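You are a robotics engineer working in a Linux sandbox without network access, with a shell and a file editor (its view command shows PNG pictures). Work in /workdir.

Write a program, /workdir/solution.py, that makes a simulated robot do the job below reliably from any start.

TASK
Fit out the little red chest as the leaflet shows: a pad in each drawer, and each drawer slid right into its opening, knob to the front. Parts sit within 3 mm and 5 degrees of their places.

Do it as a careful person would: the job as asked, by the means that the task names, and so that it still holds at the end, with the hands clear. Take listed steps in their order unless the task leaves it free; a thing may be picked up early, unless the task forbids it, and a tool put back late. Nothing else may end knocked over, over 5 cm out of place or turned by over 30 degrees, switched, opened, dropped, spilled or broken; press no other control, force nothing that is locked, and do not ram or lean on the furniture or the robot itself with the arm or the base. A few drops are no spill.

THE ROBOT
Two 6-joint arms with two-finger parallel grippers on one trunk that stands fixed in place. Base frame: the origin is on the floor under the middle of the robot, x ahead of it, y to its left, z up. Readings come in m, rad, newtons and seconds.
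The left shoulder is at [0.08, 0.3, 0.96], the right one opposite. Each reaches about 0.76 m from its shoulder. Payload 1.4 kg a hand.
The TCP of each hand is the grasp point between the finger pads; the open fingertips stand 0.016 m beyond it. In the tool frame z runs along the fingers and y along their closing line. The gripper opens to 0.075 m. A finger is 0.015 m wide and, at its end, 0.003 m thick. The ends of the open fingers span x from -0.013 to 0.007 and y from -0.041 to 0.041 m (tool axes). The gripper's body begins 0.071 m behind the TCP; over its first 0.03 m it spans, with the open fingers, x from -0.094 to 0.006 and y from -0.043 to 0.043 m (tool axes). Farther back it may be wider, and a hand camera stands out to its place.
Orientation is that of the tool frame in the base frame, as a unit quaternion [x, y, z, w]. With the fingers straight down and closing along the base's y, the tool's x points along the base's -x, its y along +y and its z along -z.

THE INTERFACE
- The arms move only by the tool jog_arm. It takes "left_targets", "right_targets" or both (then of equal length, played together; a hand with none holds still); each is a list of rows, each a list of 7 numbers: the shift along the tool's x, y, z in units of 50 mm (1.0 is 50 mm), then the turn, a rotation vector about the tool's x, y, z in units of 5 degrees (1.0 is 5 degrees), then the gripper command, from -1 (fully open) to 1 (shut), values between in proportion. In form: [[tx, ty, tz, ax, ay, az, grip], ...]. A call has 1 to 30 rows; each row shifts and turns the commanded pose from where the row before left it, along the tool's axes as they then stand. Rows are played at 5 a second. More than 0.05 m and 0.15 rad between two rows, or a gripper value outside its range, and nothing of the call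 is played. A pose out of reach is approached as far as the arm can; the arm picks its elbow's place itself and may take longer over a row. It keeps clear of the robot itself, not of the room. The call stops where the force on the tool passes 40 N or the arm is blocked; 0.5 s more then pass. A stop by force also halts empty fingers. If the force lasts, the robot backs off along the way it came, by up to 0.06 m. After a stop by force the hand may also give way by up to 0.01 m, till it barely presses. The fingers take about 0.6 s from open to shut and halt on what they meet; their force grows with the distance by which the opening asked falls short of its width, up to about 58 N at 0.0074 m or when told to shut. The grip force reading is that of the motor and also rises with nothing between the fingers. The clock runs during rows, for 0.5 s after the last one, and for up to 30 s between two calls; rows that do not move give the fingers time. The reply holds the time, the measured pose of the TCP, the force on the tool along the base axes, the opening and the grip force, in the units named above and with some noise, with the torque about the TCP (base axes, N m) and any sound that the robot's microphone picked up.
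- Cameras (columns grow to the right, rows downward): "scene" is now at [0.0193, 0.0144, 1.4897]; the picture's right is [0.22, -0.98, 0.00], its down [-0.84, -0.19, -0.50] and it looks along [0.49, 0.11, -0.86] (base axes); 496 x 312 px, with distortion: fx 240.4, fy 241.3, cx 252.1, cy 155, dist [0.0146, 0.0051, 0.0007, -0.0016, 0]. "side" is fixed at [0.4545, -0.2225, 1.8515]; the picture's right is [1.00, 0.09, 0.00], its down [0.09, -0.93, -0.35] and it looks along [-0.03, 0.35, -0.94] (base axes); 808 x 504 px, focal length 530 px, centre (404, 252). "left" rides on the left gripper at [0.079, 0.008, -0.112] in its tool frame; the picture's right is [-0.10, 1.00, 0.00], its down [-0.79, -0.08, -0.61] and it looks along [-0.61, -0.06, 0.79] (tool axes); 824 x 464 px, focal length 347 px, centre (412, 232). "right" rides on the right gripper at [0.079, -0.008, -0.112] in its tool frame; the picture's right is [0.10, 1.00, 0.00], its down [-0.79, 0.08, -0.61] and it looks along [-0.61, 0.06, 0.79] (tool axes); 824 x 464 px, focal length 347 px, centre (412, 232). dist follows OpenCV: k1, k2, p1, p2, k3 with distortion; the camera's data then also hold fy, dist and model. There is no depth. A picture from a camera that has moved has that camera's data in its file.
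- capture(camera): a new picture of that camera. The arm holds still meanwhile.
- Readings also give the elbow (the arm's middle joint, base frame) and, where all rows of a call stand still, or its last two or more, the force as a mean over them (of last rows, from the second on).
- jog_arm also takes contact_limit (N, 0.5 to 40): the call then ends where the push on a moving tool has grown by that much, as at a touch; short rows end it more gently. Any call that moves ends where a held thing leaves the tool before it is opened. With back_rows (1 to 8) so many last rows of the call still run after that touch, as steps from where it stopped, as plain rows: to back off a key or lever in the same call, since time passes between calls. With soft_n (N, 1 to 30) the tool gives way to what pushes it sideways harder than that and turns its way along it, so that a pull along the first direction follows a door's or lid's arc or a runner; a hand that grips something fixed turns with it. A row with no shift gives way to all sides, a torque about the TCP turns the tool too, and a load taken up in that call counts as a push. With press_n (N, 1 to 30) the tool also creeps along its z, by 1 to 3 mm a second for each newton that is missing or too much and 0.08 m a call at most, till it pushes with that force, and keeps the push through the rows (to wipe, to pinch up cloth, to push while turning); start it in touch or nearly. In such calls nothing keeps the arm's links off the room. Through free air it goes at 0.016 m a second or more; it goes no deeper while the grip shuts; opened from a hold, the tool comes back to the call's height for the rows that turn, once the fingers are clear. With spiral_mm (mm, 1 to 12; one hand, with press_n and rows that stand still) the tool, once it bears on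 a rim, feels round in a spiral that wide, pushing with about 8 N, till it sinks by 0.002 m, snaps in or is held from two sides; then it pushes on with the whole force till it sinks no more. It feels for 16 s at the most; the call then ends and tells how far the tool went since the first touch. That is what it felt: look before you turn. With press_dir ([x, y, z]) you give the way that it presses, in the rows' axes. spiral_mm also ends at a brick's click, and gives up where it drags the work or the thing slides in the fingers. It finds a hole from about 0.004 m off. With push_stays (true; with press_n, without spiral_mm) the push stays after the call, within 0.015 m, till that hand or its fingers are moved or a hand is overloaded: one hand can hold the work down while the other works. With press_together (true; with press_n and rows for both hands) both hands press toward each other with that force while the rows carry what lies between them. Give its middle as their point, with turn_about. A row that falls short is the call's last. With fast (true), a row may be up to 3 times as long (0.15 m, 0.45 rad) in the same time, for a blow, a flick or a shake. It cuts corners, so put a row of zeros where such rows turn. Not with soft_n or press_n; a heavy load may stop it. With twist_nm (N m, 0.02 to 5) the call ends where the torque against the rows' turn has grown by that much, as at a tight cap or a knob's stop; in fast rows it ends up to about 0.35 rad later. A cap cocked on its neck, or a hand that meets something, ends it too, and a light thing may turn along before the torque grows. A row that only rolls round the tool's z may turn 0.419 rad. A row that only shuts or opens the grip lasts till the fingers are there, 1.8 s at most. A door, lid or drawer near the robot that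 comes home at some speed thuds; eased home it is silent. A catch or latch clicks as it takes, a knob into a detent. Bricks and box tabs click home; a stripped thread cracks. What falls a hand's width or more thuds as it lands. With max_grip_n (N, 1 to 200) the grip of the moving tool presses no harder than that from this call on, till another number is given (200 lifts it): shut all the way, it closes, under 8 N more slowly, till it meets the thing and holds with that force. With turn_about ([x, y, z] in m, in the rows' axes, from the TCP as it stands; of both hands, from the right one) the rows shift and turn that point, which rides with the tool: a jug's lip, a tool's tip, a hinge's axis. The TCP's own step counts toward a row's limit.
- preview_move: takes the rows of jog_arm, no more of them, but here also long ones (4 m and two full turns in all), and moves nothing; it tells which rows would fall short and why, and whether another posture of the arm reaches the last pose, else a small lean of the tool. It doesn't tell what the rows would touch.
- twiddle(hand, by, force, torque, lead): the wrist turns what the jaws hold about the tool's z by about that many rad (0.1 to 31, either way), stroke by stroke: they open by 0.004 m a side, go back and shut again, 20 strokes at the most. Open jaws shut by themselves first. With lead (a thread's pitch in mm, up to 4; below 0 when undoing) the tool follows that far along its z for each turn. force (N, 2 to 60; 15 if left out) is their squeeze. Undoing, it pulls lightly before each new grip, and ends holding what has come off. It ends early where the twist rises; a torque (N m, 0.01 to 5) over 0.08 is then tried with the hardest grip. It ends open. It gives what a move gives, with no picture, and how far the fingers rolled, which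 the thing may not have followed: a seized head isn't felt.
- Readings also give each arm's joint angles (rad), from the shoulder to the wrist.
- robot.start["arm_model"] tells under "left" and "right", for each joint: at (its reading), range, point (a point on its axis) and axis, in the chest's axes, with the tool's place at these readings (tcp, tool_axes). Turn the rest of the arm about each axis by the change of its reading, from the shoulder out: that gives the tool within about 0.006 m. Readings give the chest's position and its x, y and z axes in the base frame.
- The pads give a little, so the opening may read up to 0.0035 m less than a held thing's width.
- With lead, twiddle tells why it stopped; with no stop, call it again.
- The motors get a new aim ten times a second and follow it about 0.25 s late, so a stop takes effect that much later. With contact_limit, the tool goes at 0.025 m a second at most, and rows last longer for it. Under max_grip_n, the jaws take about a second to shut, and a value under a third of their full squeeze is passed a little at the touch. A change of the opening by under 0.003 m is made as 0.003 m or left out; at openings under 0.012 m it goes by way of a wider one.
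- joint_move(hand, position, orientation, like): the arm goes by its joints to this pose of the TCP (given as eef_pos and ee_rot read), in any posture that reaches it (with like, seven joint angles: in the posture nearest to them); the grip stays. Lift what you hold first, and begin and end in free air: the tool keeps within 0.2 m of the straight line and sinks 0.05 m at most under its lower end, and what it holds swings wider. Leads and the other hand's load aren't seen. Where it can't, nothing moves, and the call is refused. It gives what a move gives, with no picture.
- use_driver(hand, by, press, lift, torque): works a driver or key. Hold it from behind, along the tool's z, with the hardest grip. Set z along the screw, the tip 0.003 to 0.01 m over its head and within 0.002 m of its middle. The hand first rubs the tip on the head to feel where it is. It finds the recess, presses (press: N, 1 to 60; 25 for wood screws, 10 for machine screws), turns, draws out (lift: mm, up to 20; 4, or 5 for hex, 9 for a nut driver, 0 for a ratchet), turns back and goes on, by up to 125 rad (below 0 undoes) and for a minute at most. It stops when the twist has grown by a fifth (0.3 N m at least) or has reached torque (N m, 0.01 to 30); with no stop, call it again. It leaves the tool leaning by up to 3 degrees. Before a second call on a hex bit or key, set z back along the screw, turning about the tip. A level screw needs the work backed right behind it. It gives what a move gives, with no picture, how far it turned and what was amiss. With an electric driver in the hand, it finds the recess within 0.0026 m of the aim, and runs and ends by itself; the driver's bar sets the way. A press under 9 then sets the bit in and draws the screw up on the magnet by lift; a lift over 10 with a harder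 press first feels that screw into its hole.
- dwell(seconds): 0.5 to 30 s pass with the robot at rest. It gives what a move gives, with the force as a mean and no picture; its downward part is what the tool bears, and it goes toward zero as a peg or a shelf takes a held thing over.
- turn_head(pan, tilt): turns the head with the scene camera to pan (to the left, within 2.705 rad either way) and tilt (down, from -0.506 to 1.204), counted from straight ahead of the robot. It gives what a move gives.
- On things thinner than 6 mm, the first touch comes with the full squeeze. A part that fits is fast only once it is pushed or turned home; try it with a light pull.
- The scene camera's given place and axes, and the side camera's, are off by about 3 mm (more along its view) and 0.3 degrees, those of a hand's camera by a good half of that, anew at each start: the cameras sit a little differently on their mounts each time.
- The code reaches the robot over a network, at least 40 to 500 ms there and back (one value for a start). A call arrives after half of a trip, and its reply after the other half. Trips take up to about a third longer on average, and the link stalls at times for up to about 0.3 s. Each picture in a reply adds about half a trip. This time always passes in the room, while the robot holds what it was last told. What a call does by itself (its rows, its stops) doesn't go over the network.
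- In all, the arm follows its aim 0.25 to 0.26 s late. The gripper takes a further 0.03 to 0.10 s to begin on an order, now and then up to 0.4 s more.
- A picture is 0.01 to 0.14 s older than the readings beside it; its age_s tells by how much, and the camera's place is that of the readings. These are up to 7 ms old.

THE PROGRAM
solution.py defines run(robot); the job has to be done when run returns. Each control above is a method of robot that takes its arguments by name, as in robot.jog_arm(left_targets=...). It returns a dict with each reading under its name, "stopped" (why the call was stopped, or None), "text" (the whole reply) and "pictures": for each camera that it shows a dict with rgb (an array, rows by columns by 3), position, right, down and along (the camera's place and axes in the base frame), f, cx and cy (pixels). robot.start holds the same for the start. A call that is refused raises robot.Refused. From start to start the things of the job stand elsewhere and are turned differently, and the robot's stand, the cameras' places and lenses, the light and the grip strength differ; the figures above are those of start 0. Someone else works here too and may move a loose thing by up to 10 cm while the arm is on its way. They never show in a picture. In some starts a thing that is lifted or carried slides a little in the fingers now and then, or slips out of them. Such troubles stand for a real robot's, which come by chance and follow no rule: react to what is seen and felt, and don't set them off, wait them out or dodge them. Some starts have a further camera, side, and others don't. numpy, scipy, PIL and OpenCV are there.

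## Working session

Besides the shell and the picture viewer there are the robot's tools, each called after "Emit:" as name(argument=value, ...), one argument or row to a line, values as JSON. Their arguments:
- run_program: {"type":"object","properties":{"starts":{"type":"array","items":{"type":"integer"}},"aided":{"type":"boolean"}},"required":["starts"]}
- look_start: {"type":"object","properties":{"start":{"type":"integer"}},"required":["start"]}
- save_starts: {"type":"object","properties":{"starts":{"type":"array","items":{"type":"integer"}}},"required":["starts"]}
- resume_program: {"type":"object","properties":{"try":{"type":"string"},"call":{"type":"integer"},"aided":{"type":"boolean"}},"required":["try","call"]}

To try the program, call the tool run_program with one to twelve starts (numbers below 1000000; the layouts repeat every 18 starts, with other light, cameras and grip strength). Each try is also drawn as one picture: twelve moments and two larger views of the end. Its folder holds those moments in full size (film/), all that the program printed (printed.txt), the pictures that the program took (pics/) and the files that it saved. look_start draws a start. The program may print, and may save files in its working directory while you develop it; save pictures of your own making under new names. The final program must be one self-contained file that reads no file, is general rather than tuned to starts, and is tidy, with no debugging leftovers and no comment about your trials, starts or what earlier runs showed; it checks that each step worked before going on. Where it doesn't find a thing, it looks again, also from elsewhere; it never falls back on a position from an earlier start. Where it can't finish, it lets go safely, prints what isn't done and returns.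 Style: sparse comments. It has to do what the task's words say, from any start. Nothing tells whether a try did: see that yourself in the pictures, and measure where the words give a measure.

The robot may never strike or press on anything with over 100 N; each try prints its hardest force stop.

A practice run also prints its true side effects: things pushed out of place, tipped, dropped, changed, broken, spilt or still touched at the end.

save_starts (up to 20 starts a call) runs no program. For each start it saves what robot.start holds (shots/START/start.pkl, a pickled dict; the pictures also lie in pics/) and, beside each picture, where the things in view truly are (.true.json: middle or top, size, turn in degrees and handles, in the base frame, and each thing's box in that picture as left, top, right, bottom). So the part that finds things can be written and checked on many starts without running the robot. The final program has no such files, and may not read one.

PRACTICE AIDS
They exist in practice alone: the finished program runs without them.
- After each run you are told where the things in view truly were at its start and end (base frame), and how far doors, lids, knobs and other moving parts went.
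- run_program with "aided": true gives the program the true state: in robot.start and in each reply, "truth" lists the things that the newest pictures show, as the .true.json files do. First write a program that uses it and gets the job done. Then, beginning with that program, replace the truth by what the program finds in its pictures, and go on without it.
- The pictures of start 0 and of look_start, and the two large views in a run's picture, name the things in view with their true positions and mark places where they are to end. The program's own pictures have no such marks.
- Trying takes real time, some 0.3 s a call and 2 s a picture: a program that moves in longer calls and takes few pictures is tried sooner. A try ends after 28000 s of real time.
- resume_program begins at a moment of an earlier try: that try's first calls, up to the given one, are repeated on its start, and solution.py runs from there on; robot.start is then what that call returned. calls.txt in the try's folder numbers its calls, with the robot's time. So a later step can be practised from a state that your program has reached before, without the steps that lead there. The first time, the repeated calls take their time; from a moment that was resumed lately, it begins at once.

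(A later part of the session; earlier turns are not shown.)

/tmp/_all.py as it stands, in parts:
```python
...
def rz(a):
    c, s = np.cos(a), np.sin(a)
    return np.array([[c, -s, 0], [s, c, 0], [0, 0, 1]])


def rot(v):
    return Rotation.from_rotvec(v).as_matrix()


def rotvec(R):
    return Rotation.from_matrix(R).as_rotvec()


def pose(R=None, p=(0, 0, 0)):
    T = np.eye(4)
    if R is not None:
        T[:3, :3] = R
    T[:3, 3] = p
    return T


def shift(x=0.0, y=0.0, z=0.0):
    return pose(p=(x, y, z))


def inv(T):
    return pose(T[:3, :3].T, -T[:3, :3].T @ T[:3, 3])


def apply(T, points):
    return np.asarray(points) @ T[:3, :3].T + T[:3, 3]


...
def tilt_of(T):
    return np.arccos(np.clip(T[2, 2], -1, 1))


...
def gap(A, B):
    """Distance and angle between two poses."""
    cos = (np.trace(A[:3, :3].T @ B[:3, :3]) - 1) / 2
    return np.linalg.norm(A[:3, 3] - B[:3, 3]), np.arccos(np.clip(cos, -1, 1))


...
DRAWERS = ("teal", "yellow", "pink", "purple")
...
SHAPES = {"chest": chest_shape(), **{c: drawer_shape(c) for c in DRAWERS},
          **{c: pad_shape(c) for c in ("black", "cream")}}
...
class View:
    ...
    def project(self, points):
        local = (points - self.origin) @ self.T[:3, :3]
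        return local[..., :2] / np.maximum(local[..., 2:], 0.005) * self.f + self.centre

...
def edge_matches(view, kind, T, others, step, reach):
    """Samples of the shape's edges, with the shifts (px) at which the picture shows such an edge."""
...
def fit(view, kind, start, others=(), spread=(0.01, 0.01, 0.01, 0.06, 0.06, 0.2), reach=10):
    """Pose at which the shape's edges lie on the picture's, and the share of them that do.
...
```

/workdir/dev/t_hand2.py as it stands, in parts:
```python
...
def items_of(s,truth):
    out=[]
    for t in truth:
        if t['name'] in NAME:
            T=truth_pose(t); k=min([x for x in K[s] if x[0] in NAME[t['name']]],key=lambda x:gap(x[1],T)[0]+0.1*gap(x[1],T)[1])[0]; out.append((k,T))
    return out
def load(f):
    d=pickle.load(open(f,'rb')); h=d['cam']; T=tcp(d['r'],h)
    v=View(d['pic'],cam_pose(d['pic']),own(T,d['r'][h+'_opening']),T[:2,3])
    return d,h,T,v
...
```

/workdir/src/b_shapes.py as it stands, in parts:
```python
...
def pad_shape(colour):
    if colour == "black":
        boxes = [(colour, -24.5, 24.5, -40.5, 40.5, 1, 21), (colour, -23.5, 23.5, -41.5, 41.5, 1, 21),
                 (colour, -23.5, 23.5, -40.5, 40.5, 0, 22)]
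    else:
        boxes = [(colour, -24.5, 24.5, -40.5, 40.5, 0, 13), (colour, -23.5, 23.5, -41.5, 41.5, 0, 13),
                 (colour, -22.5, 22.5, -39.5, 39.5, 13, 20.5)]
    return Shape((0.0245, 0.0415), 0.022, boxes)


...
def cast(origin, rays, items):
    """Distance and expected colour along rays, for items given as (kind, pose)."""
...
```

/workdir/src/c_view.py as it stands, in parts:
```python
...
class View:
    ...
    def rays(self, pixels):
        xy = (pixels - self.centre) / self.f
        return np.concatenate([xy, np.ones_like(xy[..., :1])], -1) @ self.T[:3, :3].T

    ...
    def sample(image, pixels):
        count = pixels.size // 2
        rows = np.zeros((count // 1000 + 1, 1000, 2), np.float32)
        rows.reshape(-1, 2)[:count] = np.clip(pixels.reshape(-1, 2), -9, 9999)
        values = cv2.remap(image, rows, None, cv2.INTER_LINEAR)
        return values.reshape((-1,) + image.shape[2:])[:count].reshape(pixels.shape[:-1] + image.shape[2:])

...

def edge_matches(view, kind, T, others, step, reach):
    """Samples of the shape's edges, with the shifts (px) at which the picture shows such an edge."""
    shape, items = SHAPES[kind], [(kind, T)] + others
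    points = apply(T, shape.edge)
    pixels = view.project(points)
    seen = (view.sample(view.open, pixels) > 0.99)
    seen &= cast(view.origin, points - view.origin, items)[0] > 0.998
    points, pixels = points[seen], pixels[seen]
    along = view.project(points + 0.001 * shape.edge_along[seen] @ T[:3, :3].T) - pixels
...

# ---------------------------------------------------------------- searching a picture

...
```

View /workdir/dev/a.png

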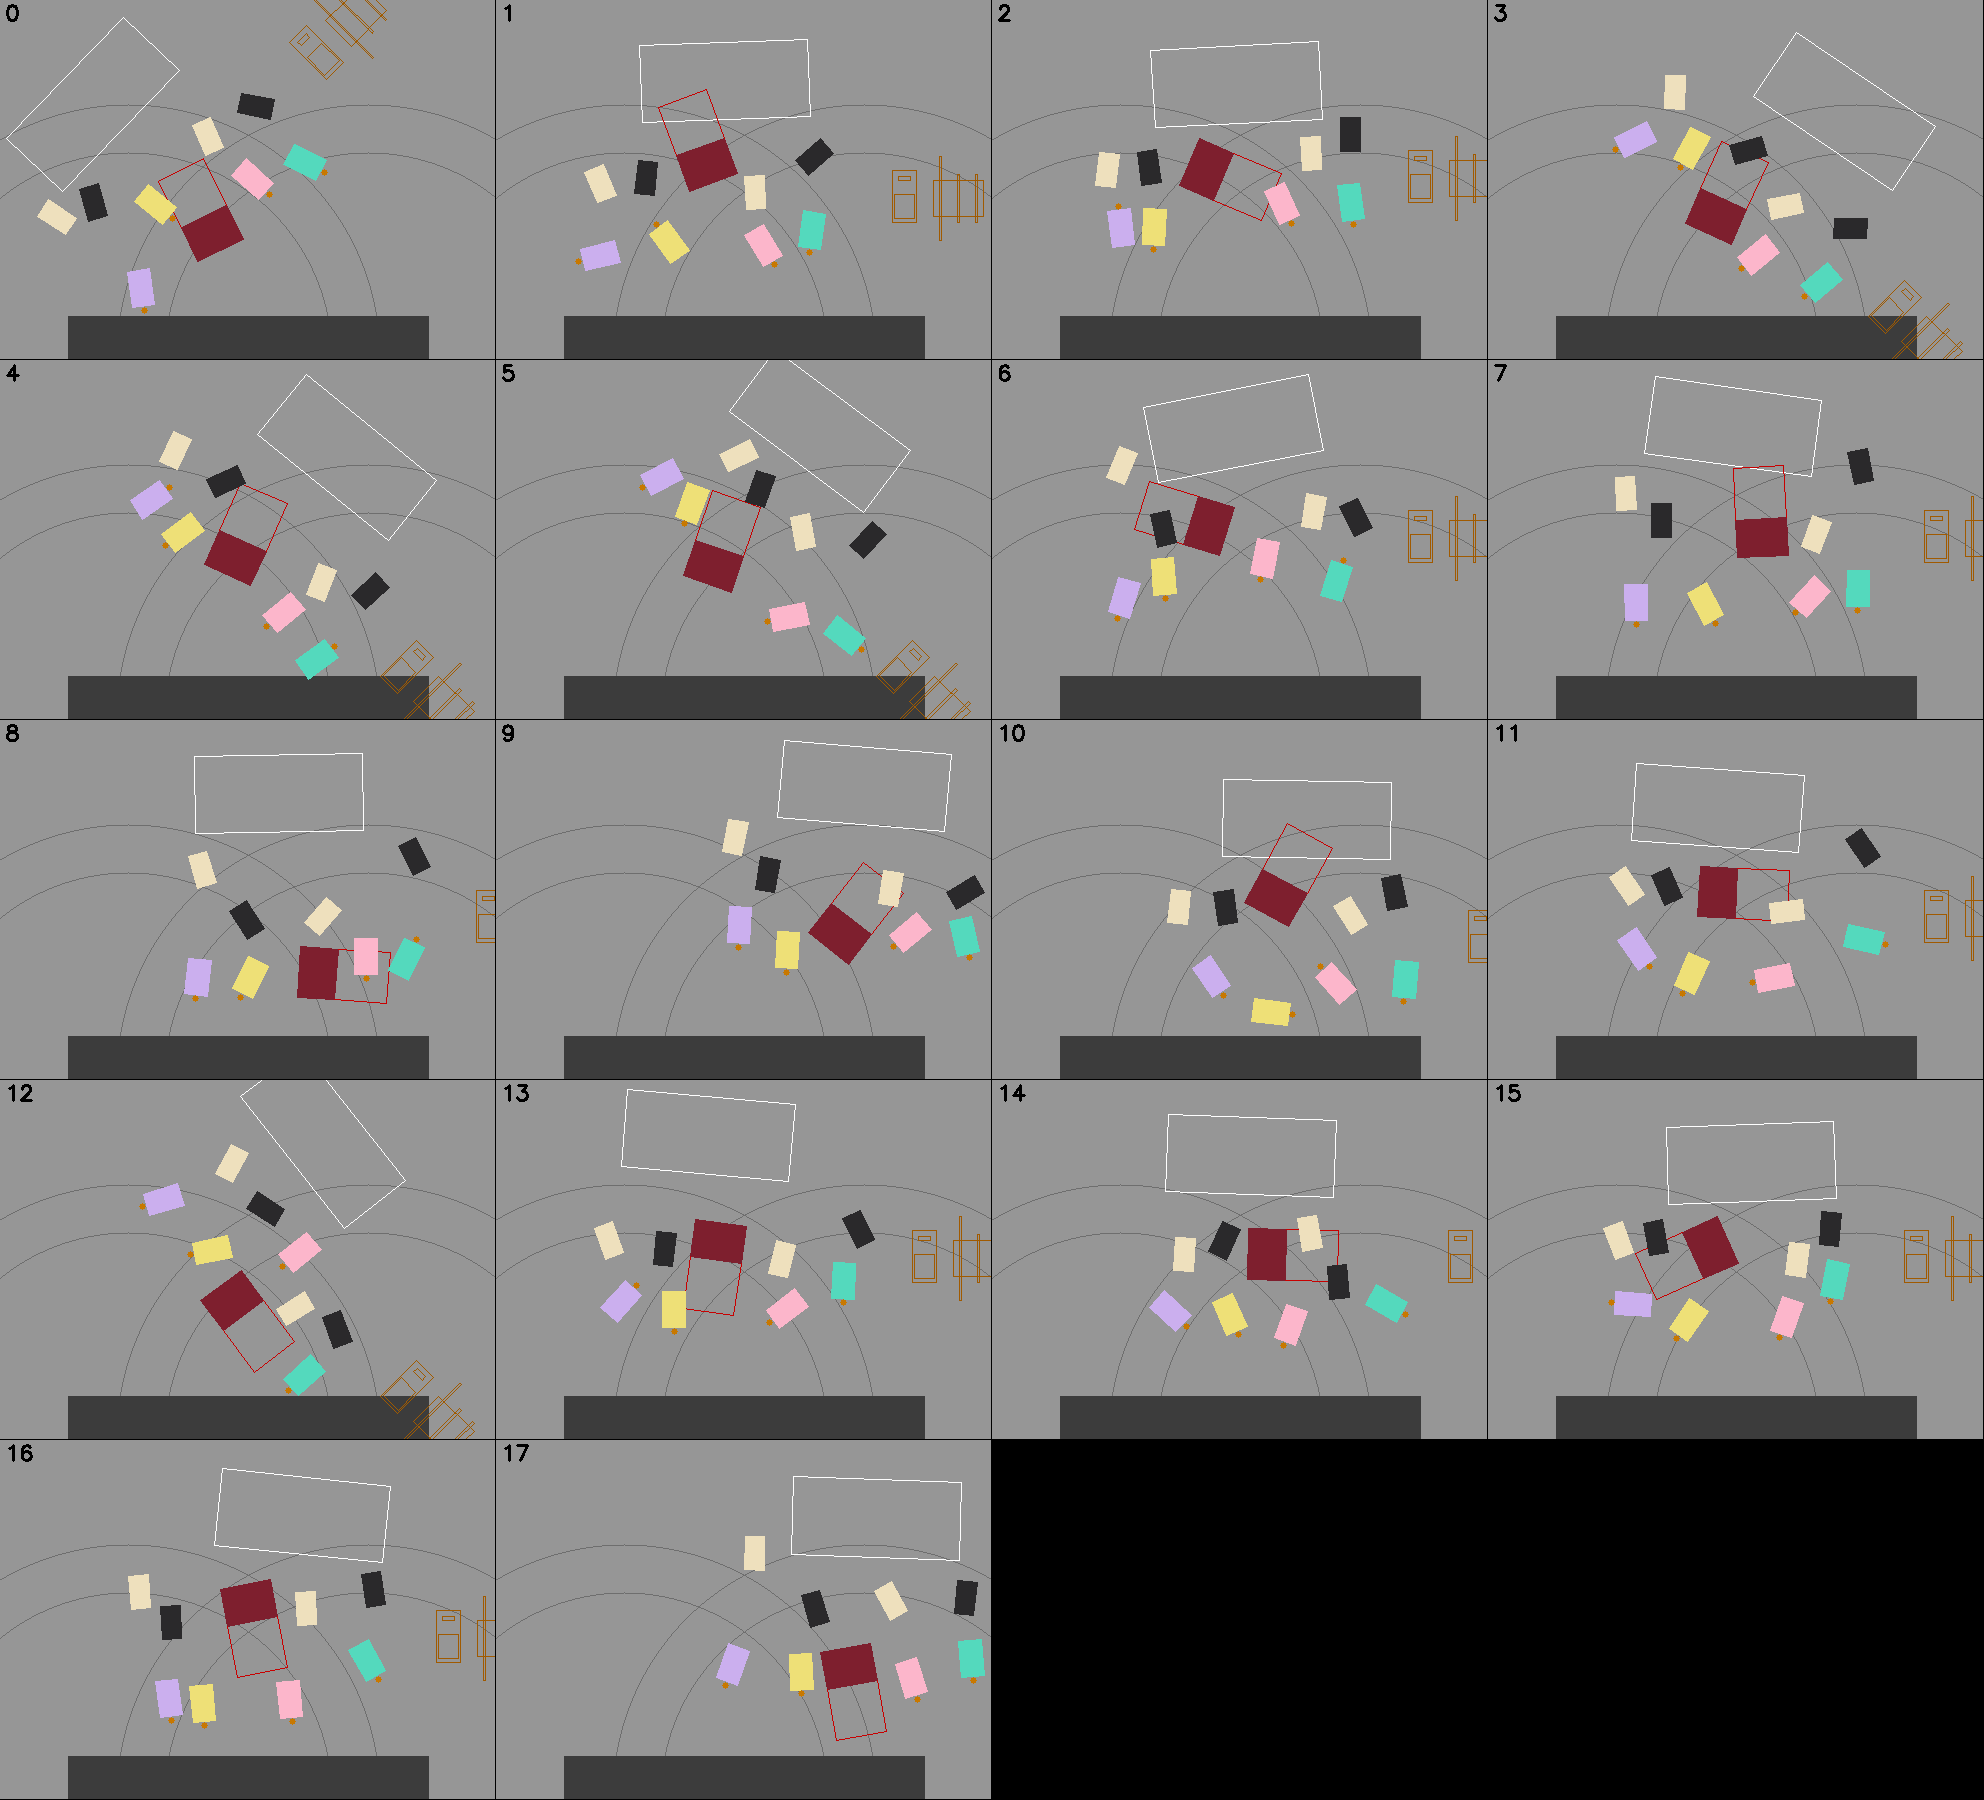

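```bash
cd /workdir/dev; cat > t_step.py <<'EOF'
from t_hand2 import *
np.set_printoptions(precision=1)
for s in (0,1,6):
    F=None
    for i,f in enumerate(sorted(glob.glob(f'../runs/00[67]_start{s}/shot*_step.pkl'))):
        d,h,T,v=load(f); items=items_of(s,d['truth'])
        k,G=min([x for x in items if x[0] in DRAWERS],key=lambda x:np.linalg.norm(x[1][:3,3]-T[:3,3]))
        if F is None:
            F=max([fit(v,k,shift(dx,dy)@G,reach=16) for dx in (-.01,0,.01) for dy in (-.01,0,.01)],key=lambda x:x[1])[0]
        F,sup=fit(v,k,F,spread=(.02,.02,.02,.2,.2,.2))
        A=G@inv(F)@T
        if i==0: A0,T0=A,T
        if s!=6 or i>15: print(s,'xyz'[i//8],(4,8,12,8,4,0,-4,0)[i%8],'%.2f'%sup,'read',(T[:3,3]-T0[:3,3])*1000,np.degrees(rotvec(T[:3,:3]@T0[:3,:3].T)),'true',(A[:3,3]-A0[:3,3])*1000,np.degrees(rotvec(A[:3,:3]@A0[:3,:3].T)),'err',(A[:3,3]-T[:3,3])*1000,np.degrees(rotvec(A[:3,:3]@T[:3,:3].T)))
EOF
python3 t_step.py
```

```text
0 x 4 0.69 read [0. 0. 0.] [0. 0. 0.] true [0. 0. 0.] [0. 0. 0.] err [ 1.4 -2.   0.8] [ 0.2 -1.7  0.8]
0 x 8 0.68 read [ 4.8 -1.  -0.3] [-0.1 -0.3  0. ] true [ 4.7 -1.   0.1] [-0.3 -0.4  0. ] err [ 1.3 -2.   1.2] [-0.1 -1.8  0.8]
0 x 12 0.62 read [ 9.3 -1.2  0.4] [-0.1 -0.3  0. ] true [ 9.1 -1.4  0.6] [-0.2 -0.4 -0. ] err [ 1.2 -2.2  1. ] [ 0.  -1.8  0.7]
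0 x 8 0.65 read [ 6.7 -0.9 -1.7] [-0.1 -0.   0. ] true [ 7.3 -1.4 -1.9] [0.2 0.3 0. ] err [ 2.  -2.4  0.5] [ 0.5 -1.4  0.8]
0 x 4 0.68 read [ 0.4 -0.7 -6.1] [ 0.1  0.9 -0.2] true [ 0.1 -0.5 -6.5] [-0.   0.9 -0.2] err [ 1.  -1.7  0.4] [ 0.1 -1.7  0.8]
0 x 0 0.69 read [-4.4 -0.2 -6.2] [ 0.1  0.9 -0.2] true [-4.5  0.1 -6.6] [-0.1  0.9 -0.1] err [ 1.3 -1.7  0.4] [ 0.  -1.7  0.8]
0 x -4 0.60 read [-7.6 -0.3 -6.5] [ 0.1  0.9 -0.2] true [-12.4   4.1 -10.4] [-4.3 -5.3 -0.2] err [-3.4  2.5 -3.1] [-4.3 -7.9  0.8]
0 x 0 0.64 read [-6.1 -0.5 -5.6] [ 0.   0.8 -0.2] true [-6.6  0.4 -5.1] [-0.7  0.4 -0.2] err [ 0.9 -1.1  1.2] [-0.6 -2.1  0.8]
0 y 4 0.70 read [-5.9  1.2 -5.7] [ 0.   0.8 -0. ] true [-6.3 -0.3 -5.8] [-0.1  0.7 -0.2] err [ 1.  -3.4  0.6] [ 0.  -1.8  0.6]
0 y 8 0.61 read [-5.6  4.5 -5.5] [ 0.1  0.7 -0. ] true [-10.8   6.9  -9.3] [-4.2 -5.6 -0.2] err [-3.8  0.5 -3.1] [-4.2 -7.9  0.7]
0 y 12 0.63 read [-5.   8.7 -5.2] [ 0.1  0.7 -0. ] true [-9.5 10.6 -8.6] [-3.5 -4.7 -0.3] err [-3.1 -0.1 -2.6] [-3.4 -7.   0.6]
0 y 8 0.65 read [-5.1  7.  -5.2] [ 0.1  0.7 -0.1] true [-5.3  7.5 -5.2] [-0.3  0.3 -0. ] err [ 1.2 -1.5  0.7] [-0.2 -2.   0.8]
0 y 4 0.69 read [-5.4  4.3 -5.5] [ 0.   0.8 -0. ] true [-5.9  5.2 -5.3] [-0.5  0.3  0.1] err [ 0.9 -1.   1. ] [-0.3 -2.2  0.9]
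0 y 0 0.60 read [-5.5  0.1 -5.3] [ 0.1  0.7 -0.2] true [-10.8   5.2  -8.8] [-4.6 -5.9 -0.2] err [-3.9  3.1 -2.8] [-4.5 -8.2  0.9]
0 y -4 0.70 read [-5.8 -3.5 -5.2] [ 0.1  0.7 -0.2] true [-5.8 -2.8 -5.5] [-0.1  0.5 -0.1] err [ 1.3 -1.3  0.5] [ 0.  -1.8  0.8]
0 y 0 0.70 read [-5.7 -2.2 -5.3] [ 0.1  0.7 -0. ] true [-5.9 -2.9 -5.6] [-0.2  0.5 -0.1] err [ 1.1 -2.7  0.5] [-0.1 -1.9  0.7]
0 z 4 0.60 read [-7.6 -1.8 -4.2] [ 0.1  1.1 -0. ] true [-13.4   2.   -7.8] [-4.8 -5.6 -0.2] err [-4.5  1.9 -2.9] [-4.7 -8.4  0.7]
0 z 8 0.62 read [-7.3 -2.4 -2. ] [ 0.2  1.2 -0.2] true [-8.3 -2.9 -1.8] [-0.6  0.7 -0.4] err [ 0.4 -2.5  1. ] [-0.6 -2.2  0.6]
0 z 12 0.61 read [-7.  -2.2  2.5] [ 0.   1.3 -0. ] true [-13.3   1.9  -1.1] [-4.8 -5.3 -0.2] err [-4.9  2.2 -2.9] [-4.7 -8.3  0.7]
0 z 8 0.67 read [-5.2 -1.9  1.8] [ 0.1  0.8 -0. ] true [-6.1 -2.3  2.1] [-0.6  0.4 -0.2] err [ 0.5 -2.4  1.1] [-0.6 -2.1  0.6]
0 z 4 0.68 read [-2.9 -1.8  1.4] [ 0.   0.3 -0. ] true [-3.3 -2.7  1.3] [-0.2  0.1 -0.2] err [ 1.  -2.8  0.7] [ 0.  -1.9  0.6]
0 z 0 0.69 read [-2.9 -1.9 -1. ] [0. 0. 0.] true [-3.  -2.7 -1.1] [-0.2 -0.1 -0.1] err [ 1.3 -2.8  0.7] [-0.  -1.8  0.7]
0 z -4 0.70 read [-1.6 -3.3 -1.5] [-0.1 -0.3 -0. ] true [-2.1 -3.7 -1.5] [-0.4 -0.5 -0.1] err [ 0.9 -2.4  0.8] [-0.1 -1.9  0.7]
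0 z 0 0.68 read [-2.3 -2.4 -1. ] [-0.1 -0.2  0. ] true [-2.6 -3.3 -1.1] [-0.3 -0.2 -0.1] err [ 1.  -2.9  0.7] [-0.1 -1.8  0.7]
1 x 4 0.60 read [0. 0. 0.] [0. 0. 0.] true [0. 0. 0.] [0. 0. 0.] err [ 2.2 10.7 -5.2] [-5.1 -5.3  2.7]
1 x 8 0.54 read [ 5.1 -0.2  0.7] [-0.3 -0.3 -0. ] true [ 4.  -1.6  2.1] [ 0.4 -0.5  0.1] err [ 1.1  9.3 -3.8] [-4.4 -5.5  2.7]
1 x 12 0.74 read [ 9.3 -0.7  1.1] [-0.2 -0.4  0.1] true [5.  0.4 1.5] [-3.3 -3.8  0.2] err [-2.1 11.8 -4.8] [-8.3 -8.6  2.7]
1 x 8 0.66 read [ 8.8 -1.   1. ] [-0.2 -0.4 -0. ] true [ 4.7 -0.4  1.9] [-2.1 -3.9  0.2] err [-1.9 11.2 -4.3] [-7.1 -8.7  2.8]
1 x 4 0.66 read [ 2.1  0.  -2.6] [0.  0.6 0. ] true [ 1.7 -9.   0.3] [7.2 4.7 0. ] err [ 1.8  1.7 -2.3] [ 2.2 -1.4  2.5]
1 x 0 0.67 read [-2.7  0.8 -3. ] [0.1 0.8 0. ] true [-2.8 -8.2 -0.3] [7.7 5.  0.1] err [ 2.1  1.6 -2.5] [ 2.6 -1.3  2.6]
1 x -4 0.66 read [-6.9  0.9 -3. ] [0.1 0.8 0. ] true [-7.  -7.6 -0.2] [7.5 5.  0.1] err [ 2.1  2.2 -2.4] [ 2.4 -1.3  2.6]
1 x 0 0.65 read [-6.9  1.1 -3.1] [0.1 0.8 0. ] true [-7.1 -7.7 -0.3] [7.5 4.9 0.1] err [ 2.   1.9 -2.4] [ 2.4 -1.4  2.6]
1 y 4 0.64 read [-6.3  3.2 -3. ] [0.1 0.8 0. ] true [-6.8 -6.9 -0.2] [ 7.6  5.  -0.1] err [ 1.7  0.6 -2.5] [ 2.5 -1.3  2.4]
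1 y 8 0.68 read [-5.   7.1 -2.9] [0.1 0.5 0.1] true [-5.7 -3.1 -0.1] [ 7.5  4.9 -0. ] err [ 1.5  0.5 -2.4] [ 2.4 -1.1  2.3]
1 y 12 0.64 read [-4.1 11.4 -2.9] [0.1 0.5 0.1] true [-4.5  1.1 -0.3] [7.8 4.9 0. ] err [ 1.8  0.3 -2.7] [ 2.7 -1.1  2.4]
1 y 8 0.67 read [-4.4  9.8 -3. ] [0.1 0.8 0.1] true [-8.   5.9 -5. ] [ 1.5 -0.   0.3] err [-1.5  6.8 -7.2] [-3.7 -6.2  2.8]
1 y 4 0.67 read [-5.5  5.9 -2.9] [0.1 0.8 0. ] true [-5.5 -2.5 -0.1] [7.6 5.1 0.1] err [ 2.2  2.2 -2.5] [ 2.5 -1.2  2.6]
1 y 0 0.68 read [-5.1  1.3 -2.2] [ 0.1  0.5 -0.1] true [-5.  -7.3  0.8] [ 7.5  4.7 -0. ] err [ 2.3  2.1 -2.2] [ 2.4 -1.3  2.6]
1 y -4 0.68 read [-5.2 -2.3 -1.8] [ 0.   0.4 -0.1] true [ -5.2 -11.3   1.1] [7.6 4.5 0. ] err [ 2.2  1.6 -2.4] [ 2.6 -1.4  2.6]
1 y 0 0.67 read [-4.4 -0.6 -1.9] [0.  0.3 0. ] true [ -5.  -10.8   1.1] [ 7.5  4.4 -0.1] err [ 1.6  0.5 -2.3] [ 2.5 -1.3  2.4]
1 z 4 0.67 read [-5.4 -0.2 -0.6] [0.1 0.8 0. ] true [ -5.8 -10.5   2.2] [ 7.7  4.9 -0.1] err [ 1.8  0.4 -2.4] [ 2.6 -1.4  2.4]
1 z 8 0.66 read [-5.1 -0.2  1.9] [0.1 0.8 0. ] true [ -5.5 -10.4   4.6] [ 7.6  4.9 -0.1] err [ 1.8  0.5 -2.5] [ 2.5 -1.4  2.4]
1 z 12 0.67 read [-5.7  0.4  6.3] [0.1 0.8 0. ] true [-6.  -9.7  9.1] [ 7.6  4.9 -0.1] err [ 1.9  0.6 -2.4] [ 2.5 -1.4  2.4]
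1 z 8 0.65 read [-5.   0.4  6. ] [0.  0.6 0. ] true [-5.3 -9.8  8.6] [ 7.7  4.8 -0.1] err [ 1.9  0.5 -2.6] [ 2.6 -1.3  2.4]
1 z 4 0.64 read [-1.5  0.2  5.5] [-0.2 -0.2 -0. ] true [ -2.2 -10.    8.6] [ 7.4  4.  -0.1] err [ 1.5  0.5 -2.1] [ 2.6 -1.3  2.4]
1 z 0 0.65 read [-1.  -0.4  3.8] [-0.2 -0.4 -0. ] true [ -1.7 -10.6   6.8] [ 7.4  3.7 -0.1] err [ 1.5  0.5 -2.2] [ 2.6 -1.4  2.4]
1 z -4 0.66 read [-1.  -0.6  0.9] [-0.2 -0.5 -0. ] true [ -1.5 -10.6   4.1] [ 7.2  3.6 -0. ] err [ 1.7  0.6 -2. ] [ 2.4 -1.3  2.5]
1 z 0 0.68 read [-1.9 -0.2  0.1] [-0.1 -0.3 -0. ] true [ -2.2 -10.1   3.2] [ 7.3  3.8 -0.1] err [ 1.9  0.7 -2.1] [ 2.4 -1.4  2.4]
6 z 4 0.83 read [-2.5 -1.3  0.4] [-0.2  0.5 -0.2] true [-2.4 -1.2 -0.1] [-0.2  0.6 -0.1] err [ 0.6  3.8 -3.2] [ 1.9  1.2 -2.1]
6 z 8 0.82 read [-4.1 -0.1  1.8] [-0.   0.8  0. ] true [-4.4 -0.5  0.9] [ 0.   0.9 -0. ] err [ 0.3  3.2 -3.6] [ 2.   1.3 -2.2]
6 z 12 0.82 read [-3.2 -0.5  7.1] [-0.1  0.7 -0. ] true [-3.3 -0.9  6.3] [-0.3  0.8 -0.1] err [ 0.5  3.3 -3.6] [ 1.8  1.2 -2.2]
6 z 8 0.82 read [-1.7 -0.9  7. ] [-0.2  0.4 -0.2] true [-1.7 -1.2  6.5] [-0.3  0.4 -0.2] err [ 0.6  3.4 -3.2] [ 1.8  1.2 -2.1]
6 z 4 0.83 read [ 0.6 -1.7  7.6] [-0.4 -0.2 -0.1] true [ 0.7 -2.   7.4] [-0.5 -0.3 -0.1] err [ 0.7  3.4 -2.9] [ 1.9  1.1 -2.1]
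6 z 0 0.82 read [ 1.5 -2.5  4.6] [-0.5 -0.4 -0.1] true [ 1.7 -2.4  4.1] [-0.6 -0.4 -0.1] err [ 0.7  3.8 -3.2] [ 1.9  1.2 -2.1]
6 z -4 0.83 read [ 1.2 -2.5  0.8] [-0.5 -0.4 -0.3] true [ 1.5 -2.1  0.4] [-0.6 -0.4 -0.2] err [ 0.8  4.1 -3.1] [ 1.9  1.1 -2.1]
6 z 0 0.83 read [ 0.4 -1.8  1. ] [-0.4 -0.1 -0.2] true [ 0.6 -1.6  0.4] [-0.5 -0.1 -0.2] err [ 0.8  3.9 -3.3] [ 1.9  1.2 -2.1]
```

```bash
cd /workdir/dev; cat >> lib.py <<'EOF'
def detail(v,kind,T,others=(),k=3,size=(200,240)):
    P,n,sh,st=edge_matches(v,kind,T,list(others),0.5,3)
    im=cv2.resize((np.clip(v.rgb*0.5,0,1)**0.7*255).astype(np.uint8)[...,::-1].copy(),None,fx=k,fy=k,interpolation=cv2.INTER_CUBIC)
    vote=st*np.exp(-0.5*(sh/0.7)**2)
    for u,a in zip(v.project(P),vote.sum(1)): cv2.circle(im,tuple(np.round((u+.5)*k-.5).astype(int).tolist()),1,(0,200,0) if a>0.12 else (0,0,255),-1)
    u=v.project(apply(T,SHAPES[kind].edge)); c=(u.min(0)+u.max(0))/2
    return cv2.getRectSubPix(im,(size[0]*k,size[1]*k),tuple((c*k).tolist()))[::-1,::-1]
EOF
cat > t1.py <<'EOF'
from t_hand2 import *
ims=[]
for f in ('006_start0/shot08_step','006_start0/shot10_step','006_start1/'+sorted(x for x in os.listdir('../runs/006_start1') if 'step' in x)[2][:-4]):
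    d,h,T,v=load('../runs/'+f+'.pkl'); s=int(f.split('/')[0][9:]); items=items_of(s,d['truth'])
    k,G=min([x for x in items if x[0] in DRAWERS],key=lambda x:np.linalg.norm(x[1][:3,3]-T[:3,3]))
    R=[fit(v,k,shift(dx,dy)@G,reach=12) for dx in (-.006,0,.006) for dy in (-.006,0,.006)]
    for F,sup in R: print(f,'%.2f'%sup,(F[:3,3]-G[:3,3])*1000,np.degrees(rotvec(F[:3,:3]@G[:3,:3].T)))
    ims.append(detail(v,k,max(R,key=lambda x:x[1])[0]))
cv2.imwrite('a.png',np.hstack(ims))
EOF
python3 t1.py
```

```text
006_start0/shot08_step 0.64 [-3.73  0.51  0.5 ] [ 1.41 -0.54 -0.87]
006_start0/shot08_step 0.68 [-3.26  1.63 -0.33] [-0.12  1.66 -0.79]
006_start0/shot08_step 0.68 [-3.25  1.64 -0.36] [-0.11  1.65 -0.79]
006_start0/shot08_step 0.68 [-3.23  1.69 -0.43] [-0.05  1.67 -0.79]
006_start0/shot08_step 0.68 [-3.24  1.64 -0.36] [-0.12  1.64 -0.8 ]
006_start0/shot08_step 0.68 [-3.25  1.64 -0.35] [-0.12  1.66 -0.79]
006_start0/shot08_step 0.25 [ 3.96 -3.14 -2.06] [ 1.25  2.07 -0.47]
006_start0/shot08_step 0.68 [-3.25  1.63 -0.34] [-0.12  1.65 -0.79]
006_start0/shot08_step 0.62 [-3.23  1.67 -0.38] [-0.35  1.85 -0.79]
006_start0/shot10_step 0.65 [-4.29  0.62  0.16] [ 2.14  0.28 -0.62]
006_start0/shot10_step 0.62 [-6.32  2.78  2.07] [ 3.74  7.22 -0.85]
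006_start0/shot10_step 0.61 [-6.53  2.87  2.37] [ 4.09  7.54 -0.82]
006_start0/shot10_step 0.69 [-3.52  1.34 -0.57] [-0.05  1.76 -0.75]
006_start0/shot10_step 0.68 [-3.51  1.35 -0.6 ] [-0.04  1.75 -0.75]
006_start0/shot10_step 0.62 [-6.31  2.81  2.07] [ 3.76  7.22 -0.83]
006_start0/shot10_step 0.25 [ 3.55 -4.77 -0.57] [-0.26  1.72 -0.88]
006_start0/shot10_step 0.69 [-3.51  1.35 -0.6 ] [-0.04  1.75 -0.75]
006_start0/shot10_step 0.59 [-2.78  1.87 -0.99] [-2.32  3.02 -0.87]
006_start1/shot07_step 0.63 [-4.33 -6.18  4.88] [-6.47 -2.97 -2.43]
006_start1/shot07_step 0.69 [-7.19 -1.38  3.9 ] [ 3.79  4.06 -2.56]
006_start1/shot07_step 0.32 [-12.36  -0.18  12.93] [-2.98  9.34 -1.32]
006_start1/shot07_step 0.66 [-4.3  -7.43  6.09] [-8.9  -3.63 -2.29]
006_start1/shot07_step 0.72 [-4.01 -2.63  2.96] [-2.19  1.57 -2.43]
006_start1/shot07_step 0.55 [-2.74 -1.36  0.06] [-1.62  1.83 -2.29]
006_start1/shot07_step 0.33 [-2.59 -9.18  7.36] [-5.59  3.04 -2.74]
006_start1/shot07_step 0.65 [-3.86 -2.54  2.79] [-2.61  2.13 -2.42]
006_start1/shot07_step 0.40 [11.85 10.81  2.63] [ 2.5   4.4  -2.53]
```

View /workdir/dev/a.png

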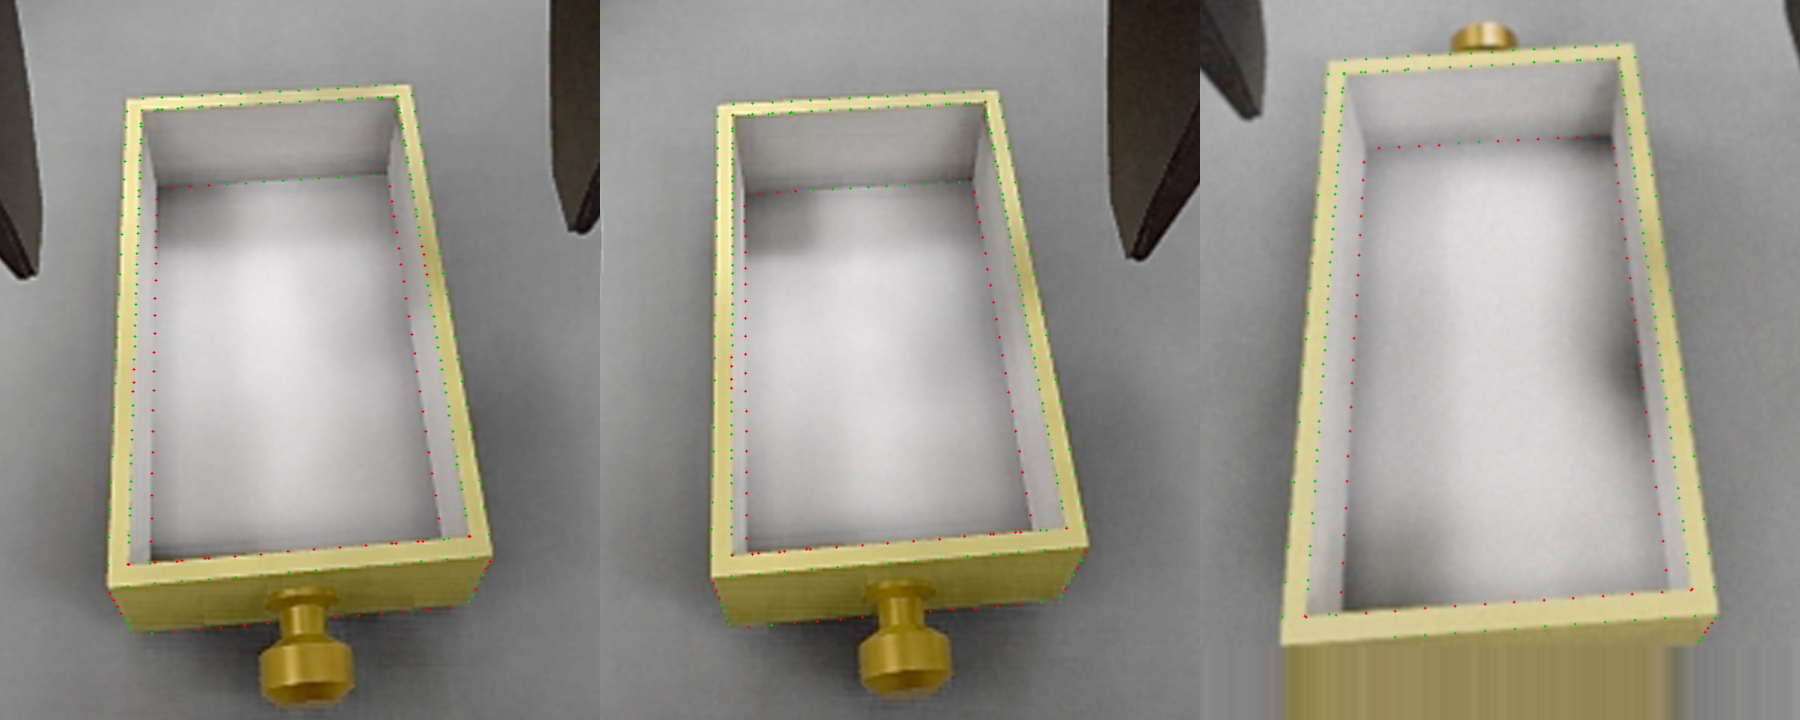

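```bash
cd /workdir/dev; cat > t1.py <<'EOF'
from t_hand2 import *
ims=[]
for f in sorted(glob.glob('../runs/00[67]_start*/shot*_ring.pkl'))[::4][:8]:
    d,h,T,v=load(f); s=int(f.split('/')[2][9:]); items=items_of(s,d['truth'])
    k,G=min([x for x in items if x[0]=='cream'],key=lambda x:np.linalg.norm(x[1][:3,3]-T[:3,3]))
    R=[fit(v,k,shift(dx,dy)@G,reach=12) for dx in (-.006,0,.006) for dy in (-.006,0,.006)]
    ims.append(detail(v,k,max(R,key=lambda x:x[1])[0],size=(160,170)))
cv2.imwrite('a.png',np.vstack([np.hstack(ims[:4]),np.hstack(ims[4:])]))
EOF
python3 t1.py
```

```text
(no output)
```

View /workdir/dev/a.png

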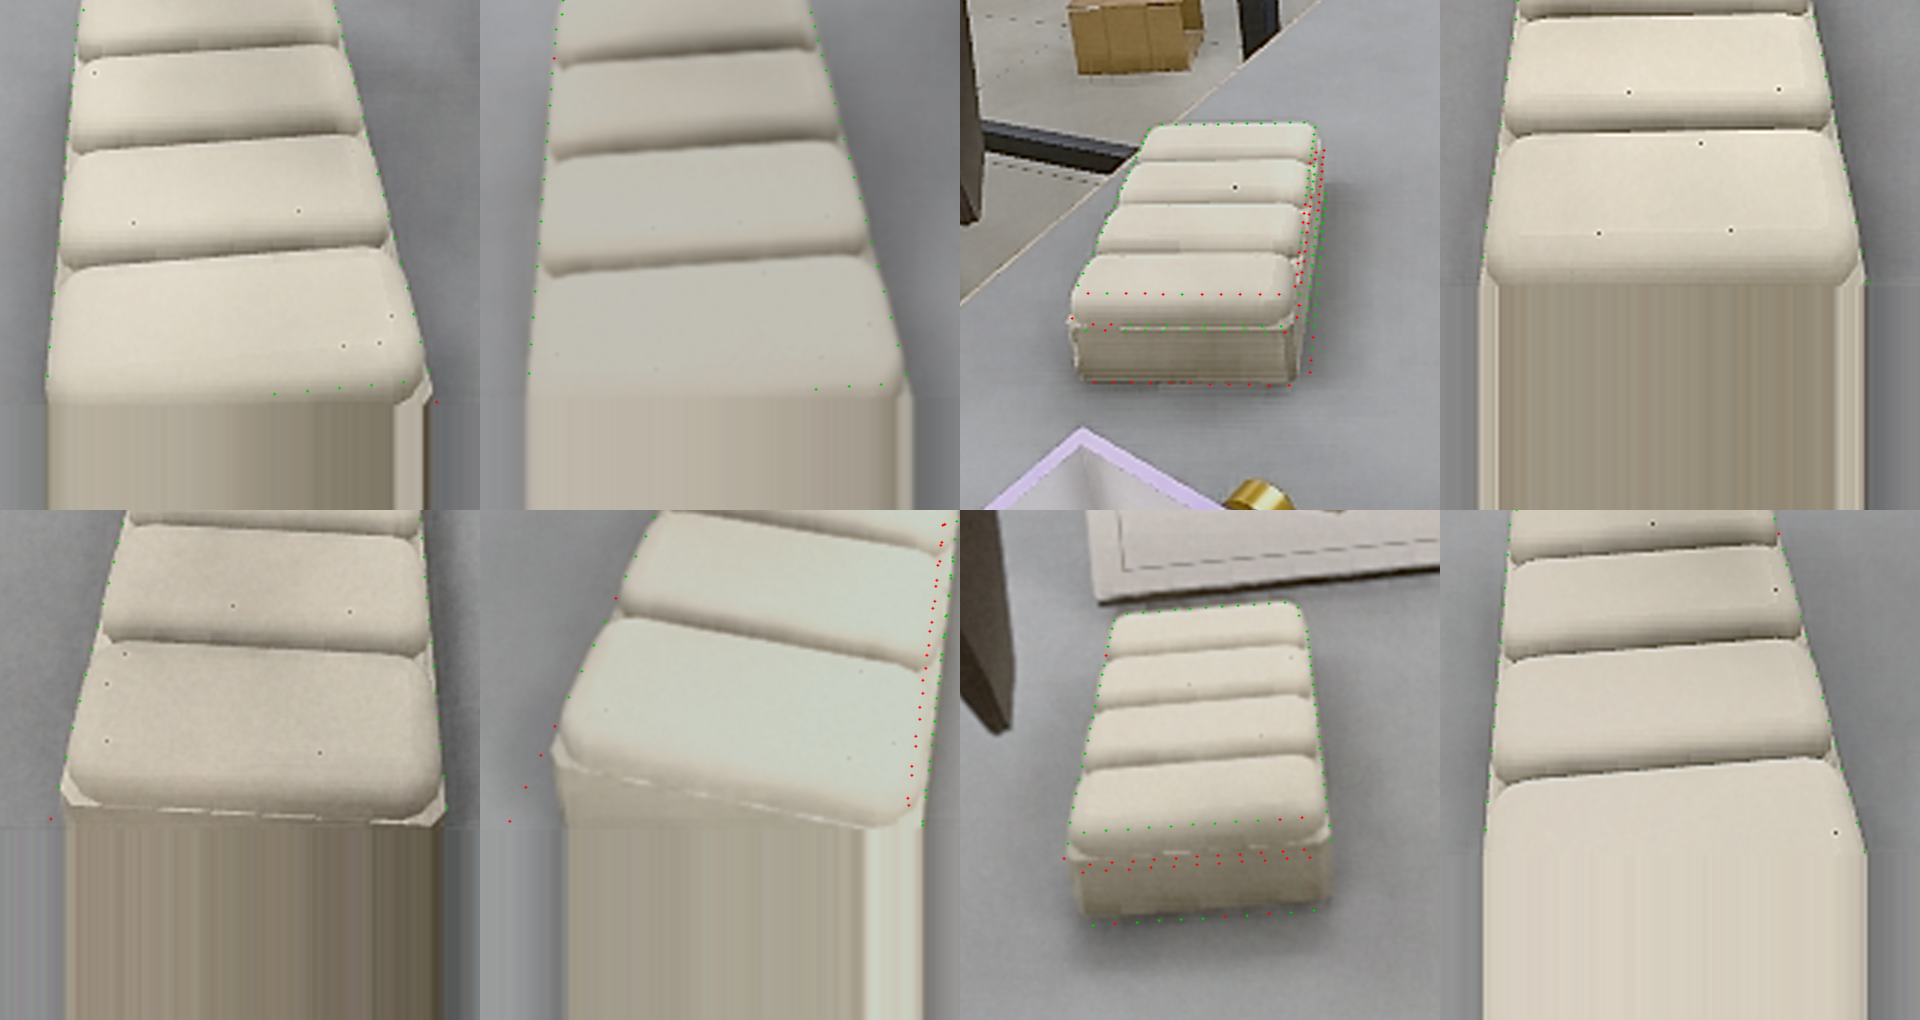

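```bash
cd /workdir; python3 - <<'EOF'
s=open('src/c_view.py').read()
a=s.index('def edge_matches'); b=s.index('# ---------------------------------------------------------------- searching')
s=s[:a]+'''def tones(rgb):
    light = rgb.mean(-1, keepdims=True) + 0.15
    return np.log(light[..., 0]), (rgb + 0.15 - light) / light


def edge_matches(view, kind, T, others, reach):
    """Samples of the shape's edges, with the shifts (px) at which the picture shows such an edge."""
    shape, items = SHAPES[kind], [(kind, T)] + others
    points = apply(T, shape.edge)
    pixels = view.project(points)
    along = view.project(points + 0.001 * shape.edge_along @ T[:3, :3].T) - pixels
    along /= np.linalg.norm(along, axis=1, keepdims=True) + 1e-9
    normal = along[:, ::-1] * (1, -1)
    beside = pixels[:, None] + np.array([[-1.5], [-0.3], [0.3], [1.5]]) * normal[:, None]
    drawn = cast(view.origin, view.rays(beside).reshape(-1, 3), items)[1].reshape(-1, 4, 3)
    keep = (view.sample(view.open, beside).min(1) > 0.99) & (abs(drawn[:, 1] - drawn[:, 2]).max(1) > 0.06)
    keep &= (abs(drawn[:, 0] - drawn[:, 3]).max(1) > 0.06)
    keep &= cast(view.origin, points - view.origin, items)[0] > 0.998
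    points, pixels, normal, along, drawn = (a[keep] for a in (points, pixels, normal, along, drawn))

    steps = np.arange(-reach - 2.25, reach + 2.5, 0.5)
    line = pixels[:, None] + steps[:, None] * normal[:, None]
    shown = sum(view.sample(view.rgb, line + t * along[:, None]) for t in (-2, -1, 0, 1, 2)) / 5
    slope = np.linalg.norm(shown[:, 3:] + shown[:, 2:-1] - shown[:, 1:-2] - shown[:, :-3], axis=2)
    before, peak, after = slope[:, 1:-3], slope[:, 2:-2], slope[:, 3:-1]
    light, tint = tones(shown)
    wanted_light, wanted_tint = tones(drawn[:, [0, 3]])
    slack = 0.07 + 0.45 * np.linalg.norm(wanted_tint, axis=2).max(1, keepdims=True)
    misfit = 0.0
    for i, part in enumerate((slice(0, -7), slice(7, None))):
        misfit += ((tint[:, part] - wanted_tint[:, i, None]) ** 2).sum(2) / slack ** 2
        misfit += (light[:, part] - wanted_light[:, i, None]) ** 2 / 0.9 ** 2
    rise = light[:, 7:] - light[:, :-7] - np.diff(wanted_light)
    contrast = (peak / np.exp(light[:, 3:-4])) ** 2
    strength = np.exp(-misfit - (rise / 0.9) ** 2) * contrast / (contrast + 0.2 ** 2)
    strength *= (peak > before) & (peak >= after) & (view.sample(view.open, line)[:, 3:-4] > 0.99)
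    shifts = steps[3:-4] + 0.25 + 0.25 * (after - before) / np.maximum(2 * peak - before - after, 1e-9)
    best = np.argsort(-strength, axis=1)[:, :2 + reach // 5]
    return points, normal, np.take_along_axis(shifts, best, 1), np.take_along_axis(strength, best, 1)


ROUGH, NEAR = (0.008, 0.008, 0.006, 0.04, 0.04, 0.08), (0.003, 0.003, 0.003, 0.025, 0.025, 0.03)
GUESSES = np.random.default_rng(0).normal(size=(2500, 6)) * np.linspace(0, 1.2, 2500)[:, None]


def fit(view, kind, start, others=(), spread=ROUGH):
    """Pose at which the shape's edges lie on the picture's, the share of them that do, and its scatter.

    spread tells how far off the start may be, along and about the thing's own axes.
    """
    T, middle = start, shift(z=SHAPES[kind].height / 2)
    stiffness = np.diag(1 / np.square(spread))
    scale = view.f[0] / np.linalg.norm(start[:3, 3] - view.origin)
    wide = int(np.clip(2 * scale * max(spread[:3]), 6, 36))
    for reach, guesses, widths in ((wide, GUESSES, (3, 2.2, 1.6, 1.2)), (8, 0.3 * GUESSES[::5], (2, 1.4, 1.0)),
                                   (3, GUESSES[:1], (1.0, 0.7, 0.6))):
        points, normal, shifts, strength = edge_matches(view, kind, T, list(others), reach)
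        if len(points) < 15:
            return T, 0.0, np.array(spread)
        frame = T @ middle
        axes, pixels = frame[:3, :3].T, view.project(points)
        moves = list(axes) + [np.cross(a, points - frame[:3, 3]) for a in axes]
        J = np.stack([((view.project(points + 1e-4 * m) - pixels) * normal).sum(1) for m in moves], 1) / 1e-4
        drift = inv(start @ middle) @ frame
        drift = np.r_[drift[:3, 3], rotvec(drift[:3, :3])]

        def votes(changes, width, part=slice(None)):
            misses = (shifts[part] - (changes @ J[part].T)[..., None]).astype(np.float32) / width
            return strength[part] * np.exp(-0.5 * np.minimum(misses ** 2, 50))

        changes = guesses * spread
        changes = changes[np.argsort(-votes(changes, 3.5, slice(0, None, 3)).max(2).sum(1))[:16]]
        for width in np.repeat(widths, 2):
            vote = votes(changes, width)
            total = vote.sum(2)
            target = (vote * shifts).sum(2) / (total + 1e-9)
            weight = total / (total + 0.3) / (0.8 + width) ** 2
            certainty = (J.T * weight[:, None]) @ J + stiffness
            changes = np.linalg.solve(certainty, ((weight * target) @ J - stiffness @ drift)[..., None])[..., 0]
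        best = np.argmax(vote.max(2).sum(1) - 0.5 * (((changes + drift) / spread) ** 2).sum(1))
        T = frame @ pose(rot(changes[best, 3:]), changes[best, :3]) @ inv(middle)
    support = np.mean(total[best] / (total[best] + 0.1))
    return T, support, np.sqrt(np.diag(np.linalg.inv(certainty[best])))


'''+s[b:]
open('src/c_view.py','w').write(s)
s=open('src/b_shapes.py').read()
s=s.replace('''(colour, -23.5, 23.5, -41.5, 41.5, 0, 13),
                 (colour, -22.5, 22.5, -39.5, 39.5, 13, 20.5)]''','''(colour, -23.5, 23.5, -41.5, 41.5, 0, 13)]
        boxes += [(colour, -23, 23, y - 8.9, y + 8.9, 13, 20.5) for y in (-31.1, -10.4, 10.4, 31.1)]''')
open('src/b_shapes.py','w').write(s)
s=open('dev/lib.py').read()
s=s.replace("list(others),0.5,3)","list(others),3)")
open('dev/lib.py','w').write(s)
EOF
cd dev; cat > t_fit.py <<'EOF'
from t_hand2 import *
import collections
np.set_printoptions(precision=1)
rng=np.random.default_rng(1); stat=collections.defaultdict(list); out=[]; t0=time.time()
for f in sorted(glob.glob('../runs/00[67]_start*/shot*_[crb]*.pkl')):
    d,h,T,v=load(f); s=int(f.split('/')[2][9:]); items=items_of(s,d['truth'])
    for k,G in items:
        P=apply(G,SHAPES[k].edge); vis=v.sample(v.open,v.project(P)).mean()
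        if np.linalg.norm(G[:2,3]-T[:2,3])>0.2 or vis<0.6: continue
        oth=[i for i in items if i[1] is not G]
        R=[fit(v,k,shift(*rng.normal(size=2)*0.005)@G@pose(rz(rng.normal()*0.05)),oth) for _ in range(3)]
        F,sup,sd=max(R,key=lambda x:x[1])
        agree=np.mean([gap(F,r[0])[0]<0.0015 and gap(F,r[0])[1]<0.03 for r in R])
        A=G@inv(F)@T
        stat[k].append((sup,agree,np.degrees(tilt_of(F)),gap(A,T)[0]*1000,sd[:3].max()*1000,np.degrees(sd[3:].max())))
        out.append((f,k,F,G,sup,agree,vis))
pickle.dump(out,open('fits.pkl','wb'))
print('t/fit',(time.time()-t0)/len(out)/3)
np.set_printoptions(precision=2)
for k,a in stat.items(): a=np.array(a); print(k,len(a),'mean',a.mean(0),'p10',np.percentile(a,10,axis=0)[:2],'p90',np.percentile(a,90,axis=0)[2:])
EOF
python3 t_fit.py
```

```text
t/fit 0.051617955253237764
black 86 mean [0.62 0.79 1.93 8.48 1.78 1.24] p10 [0.28 0.33] p90 [ 4.11 13.22  3.22  1.77]
yellow 42 mean [0.66 0.9  2.79 6.25 0.93 0.56] p10 [0.56 0.67] p90 [ 4.52 10.68  1.96  1.08]
cream 86 mean [0.7  0.83 2.69 6.28 1.5  0.83] p10 [0.59 0.33] p90 [ 4.19 11.7   2.77  1.2 ]
chest 53 mean [0.51 0.74 2.88 7.99 0.74 0.5 ] p10 [0.35 0.33] p90 [ 4.66 15.02  1.16  0.92]
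teal 22 mean [0.64 0.89 2.5  6.94 0.59 0.51] p10 [0.62 0.37] p90 [ 4.65 11.62  0.96  0.55]
pink 31 mean [0.71 0.84 2.46 5.48 0.57 0.44] p10 [0.63 0.33] p90 [4.25 8.05 0.89 0.55]
purple 30 mean [0.69 0.84 2.97 7.15 0.71 0.55] p10 [0.61 0.33] p90 [ 4.4  12.51  1.22  0.85]
```

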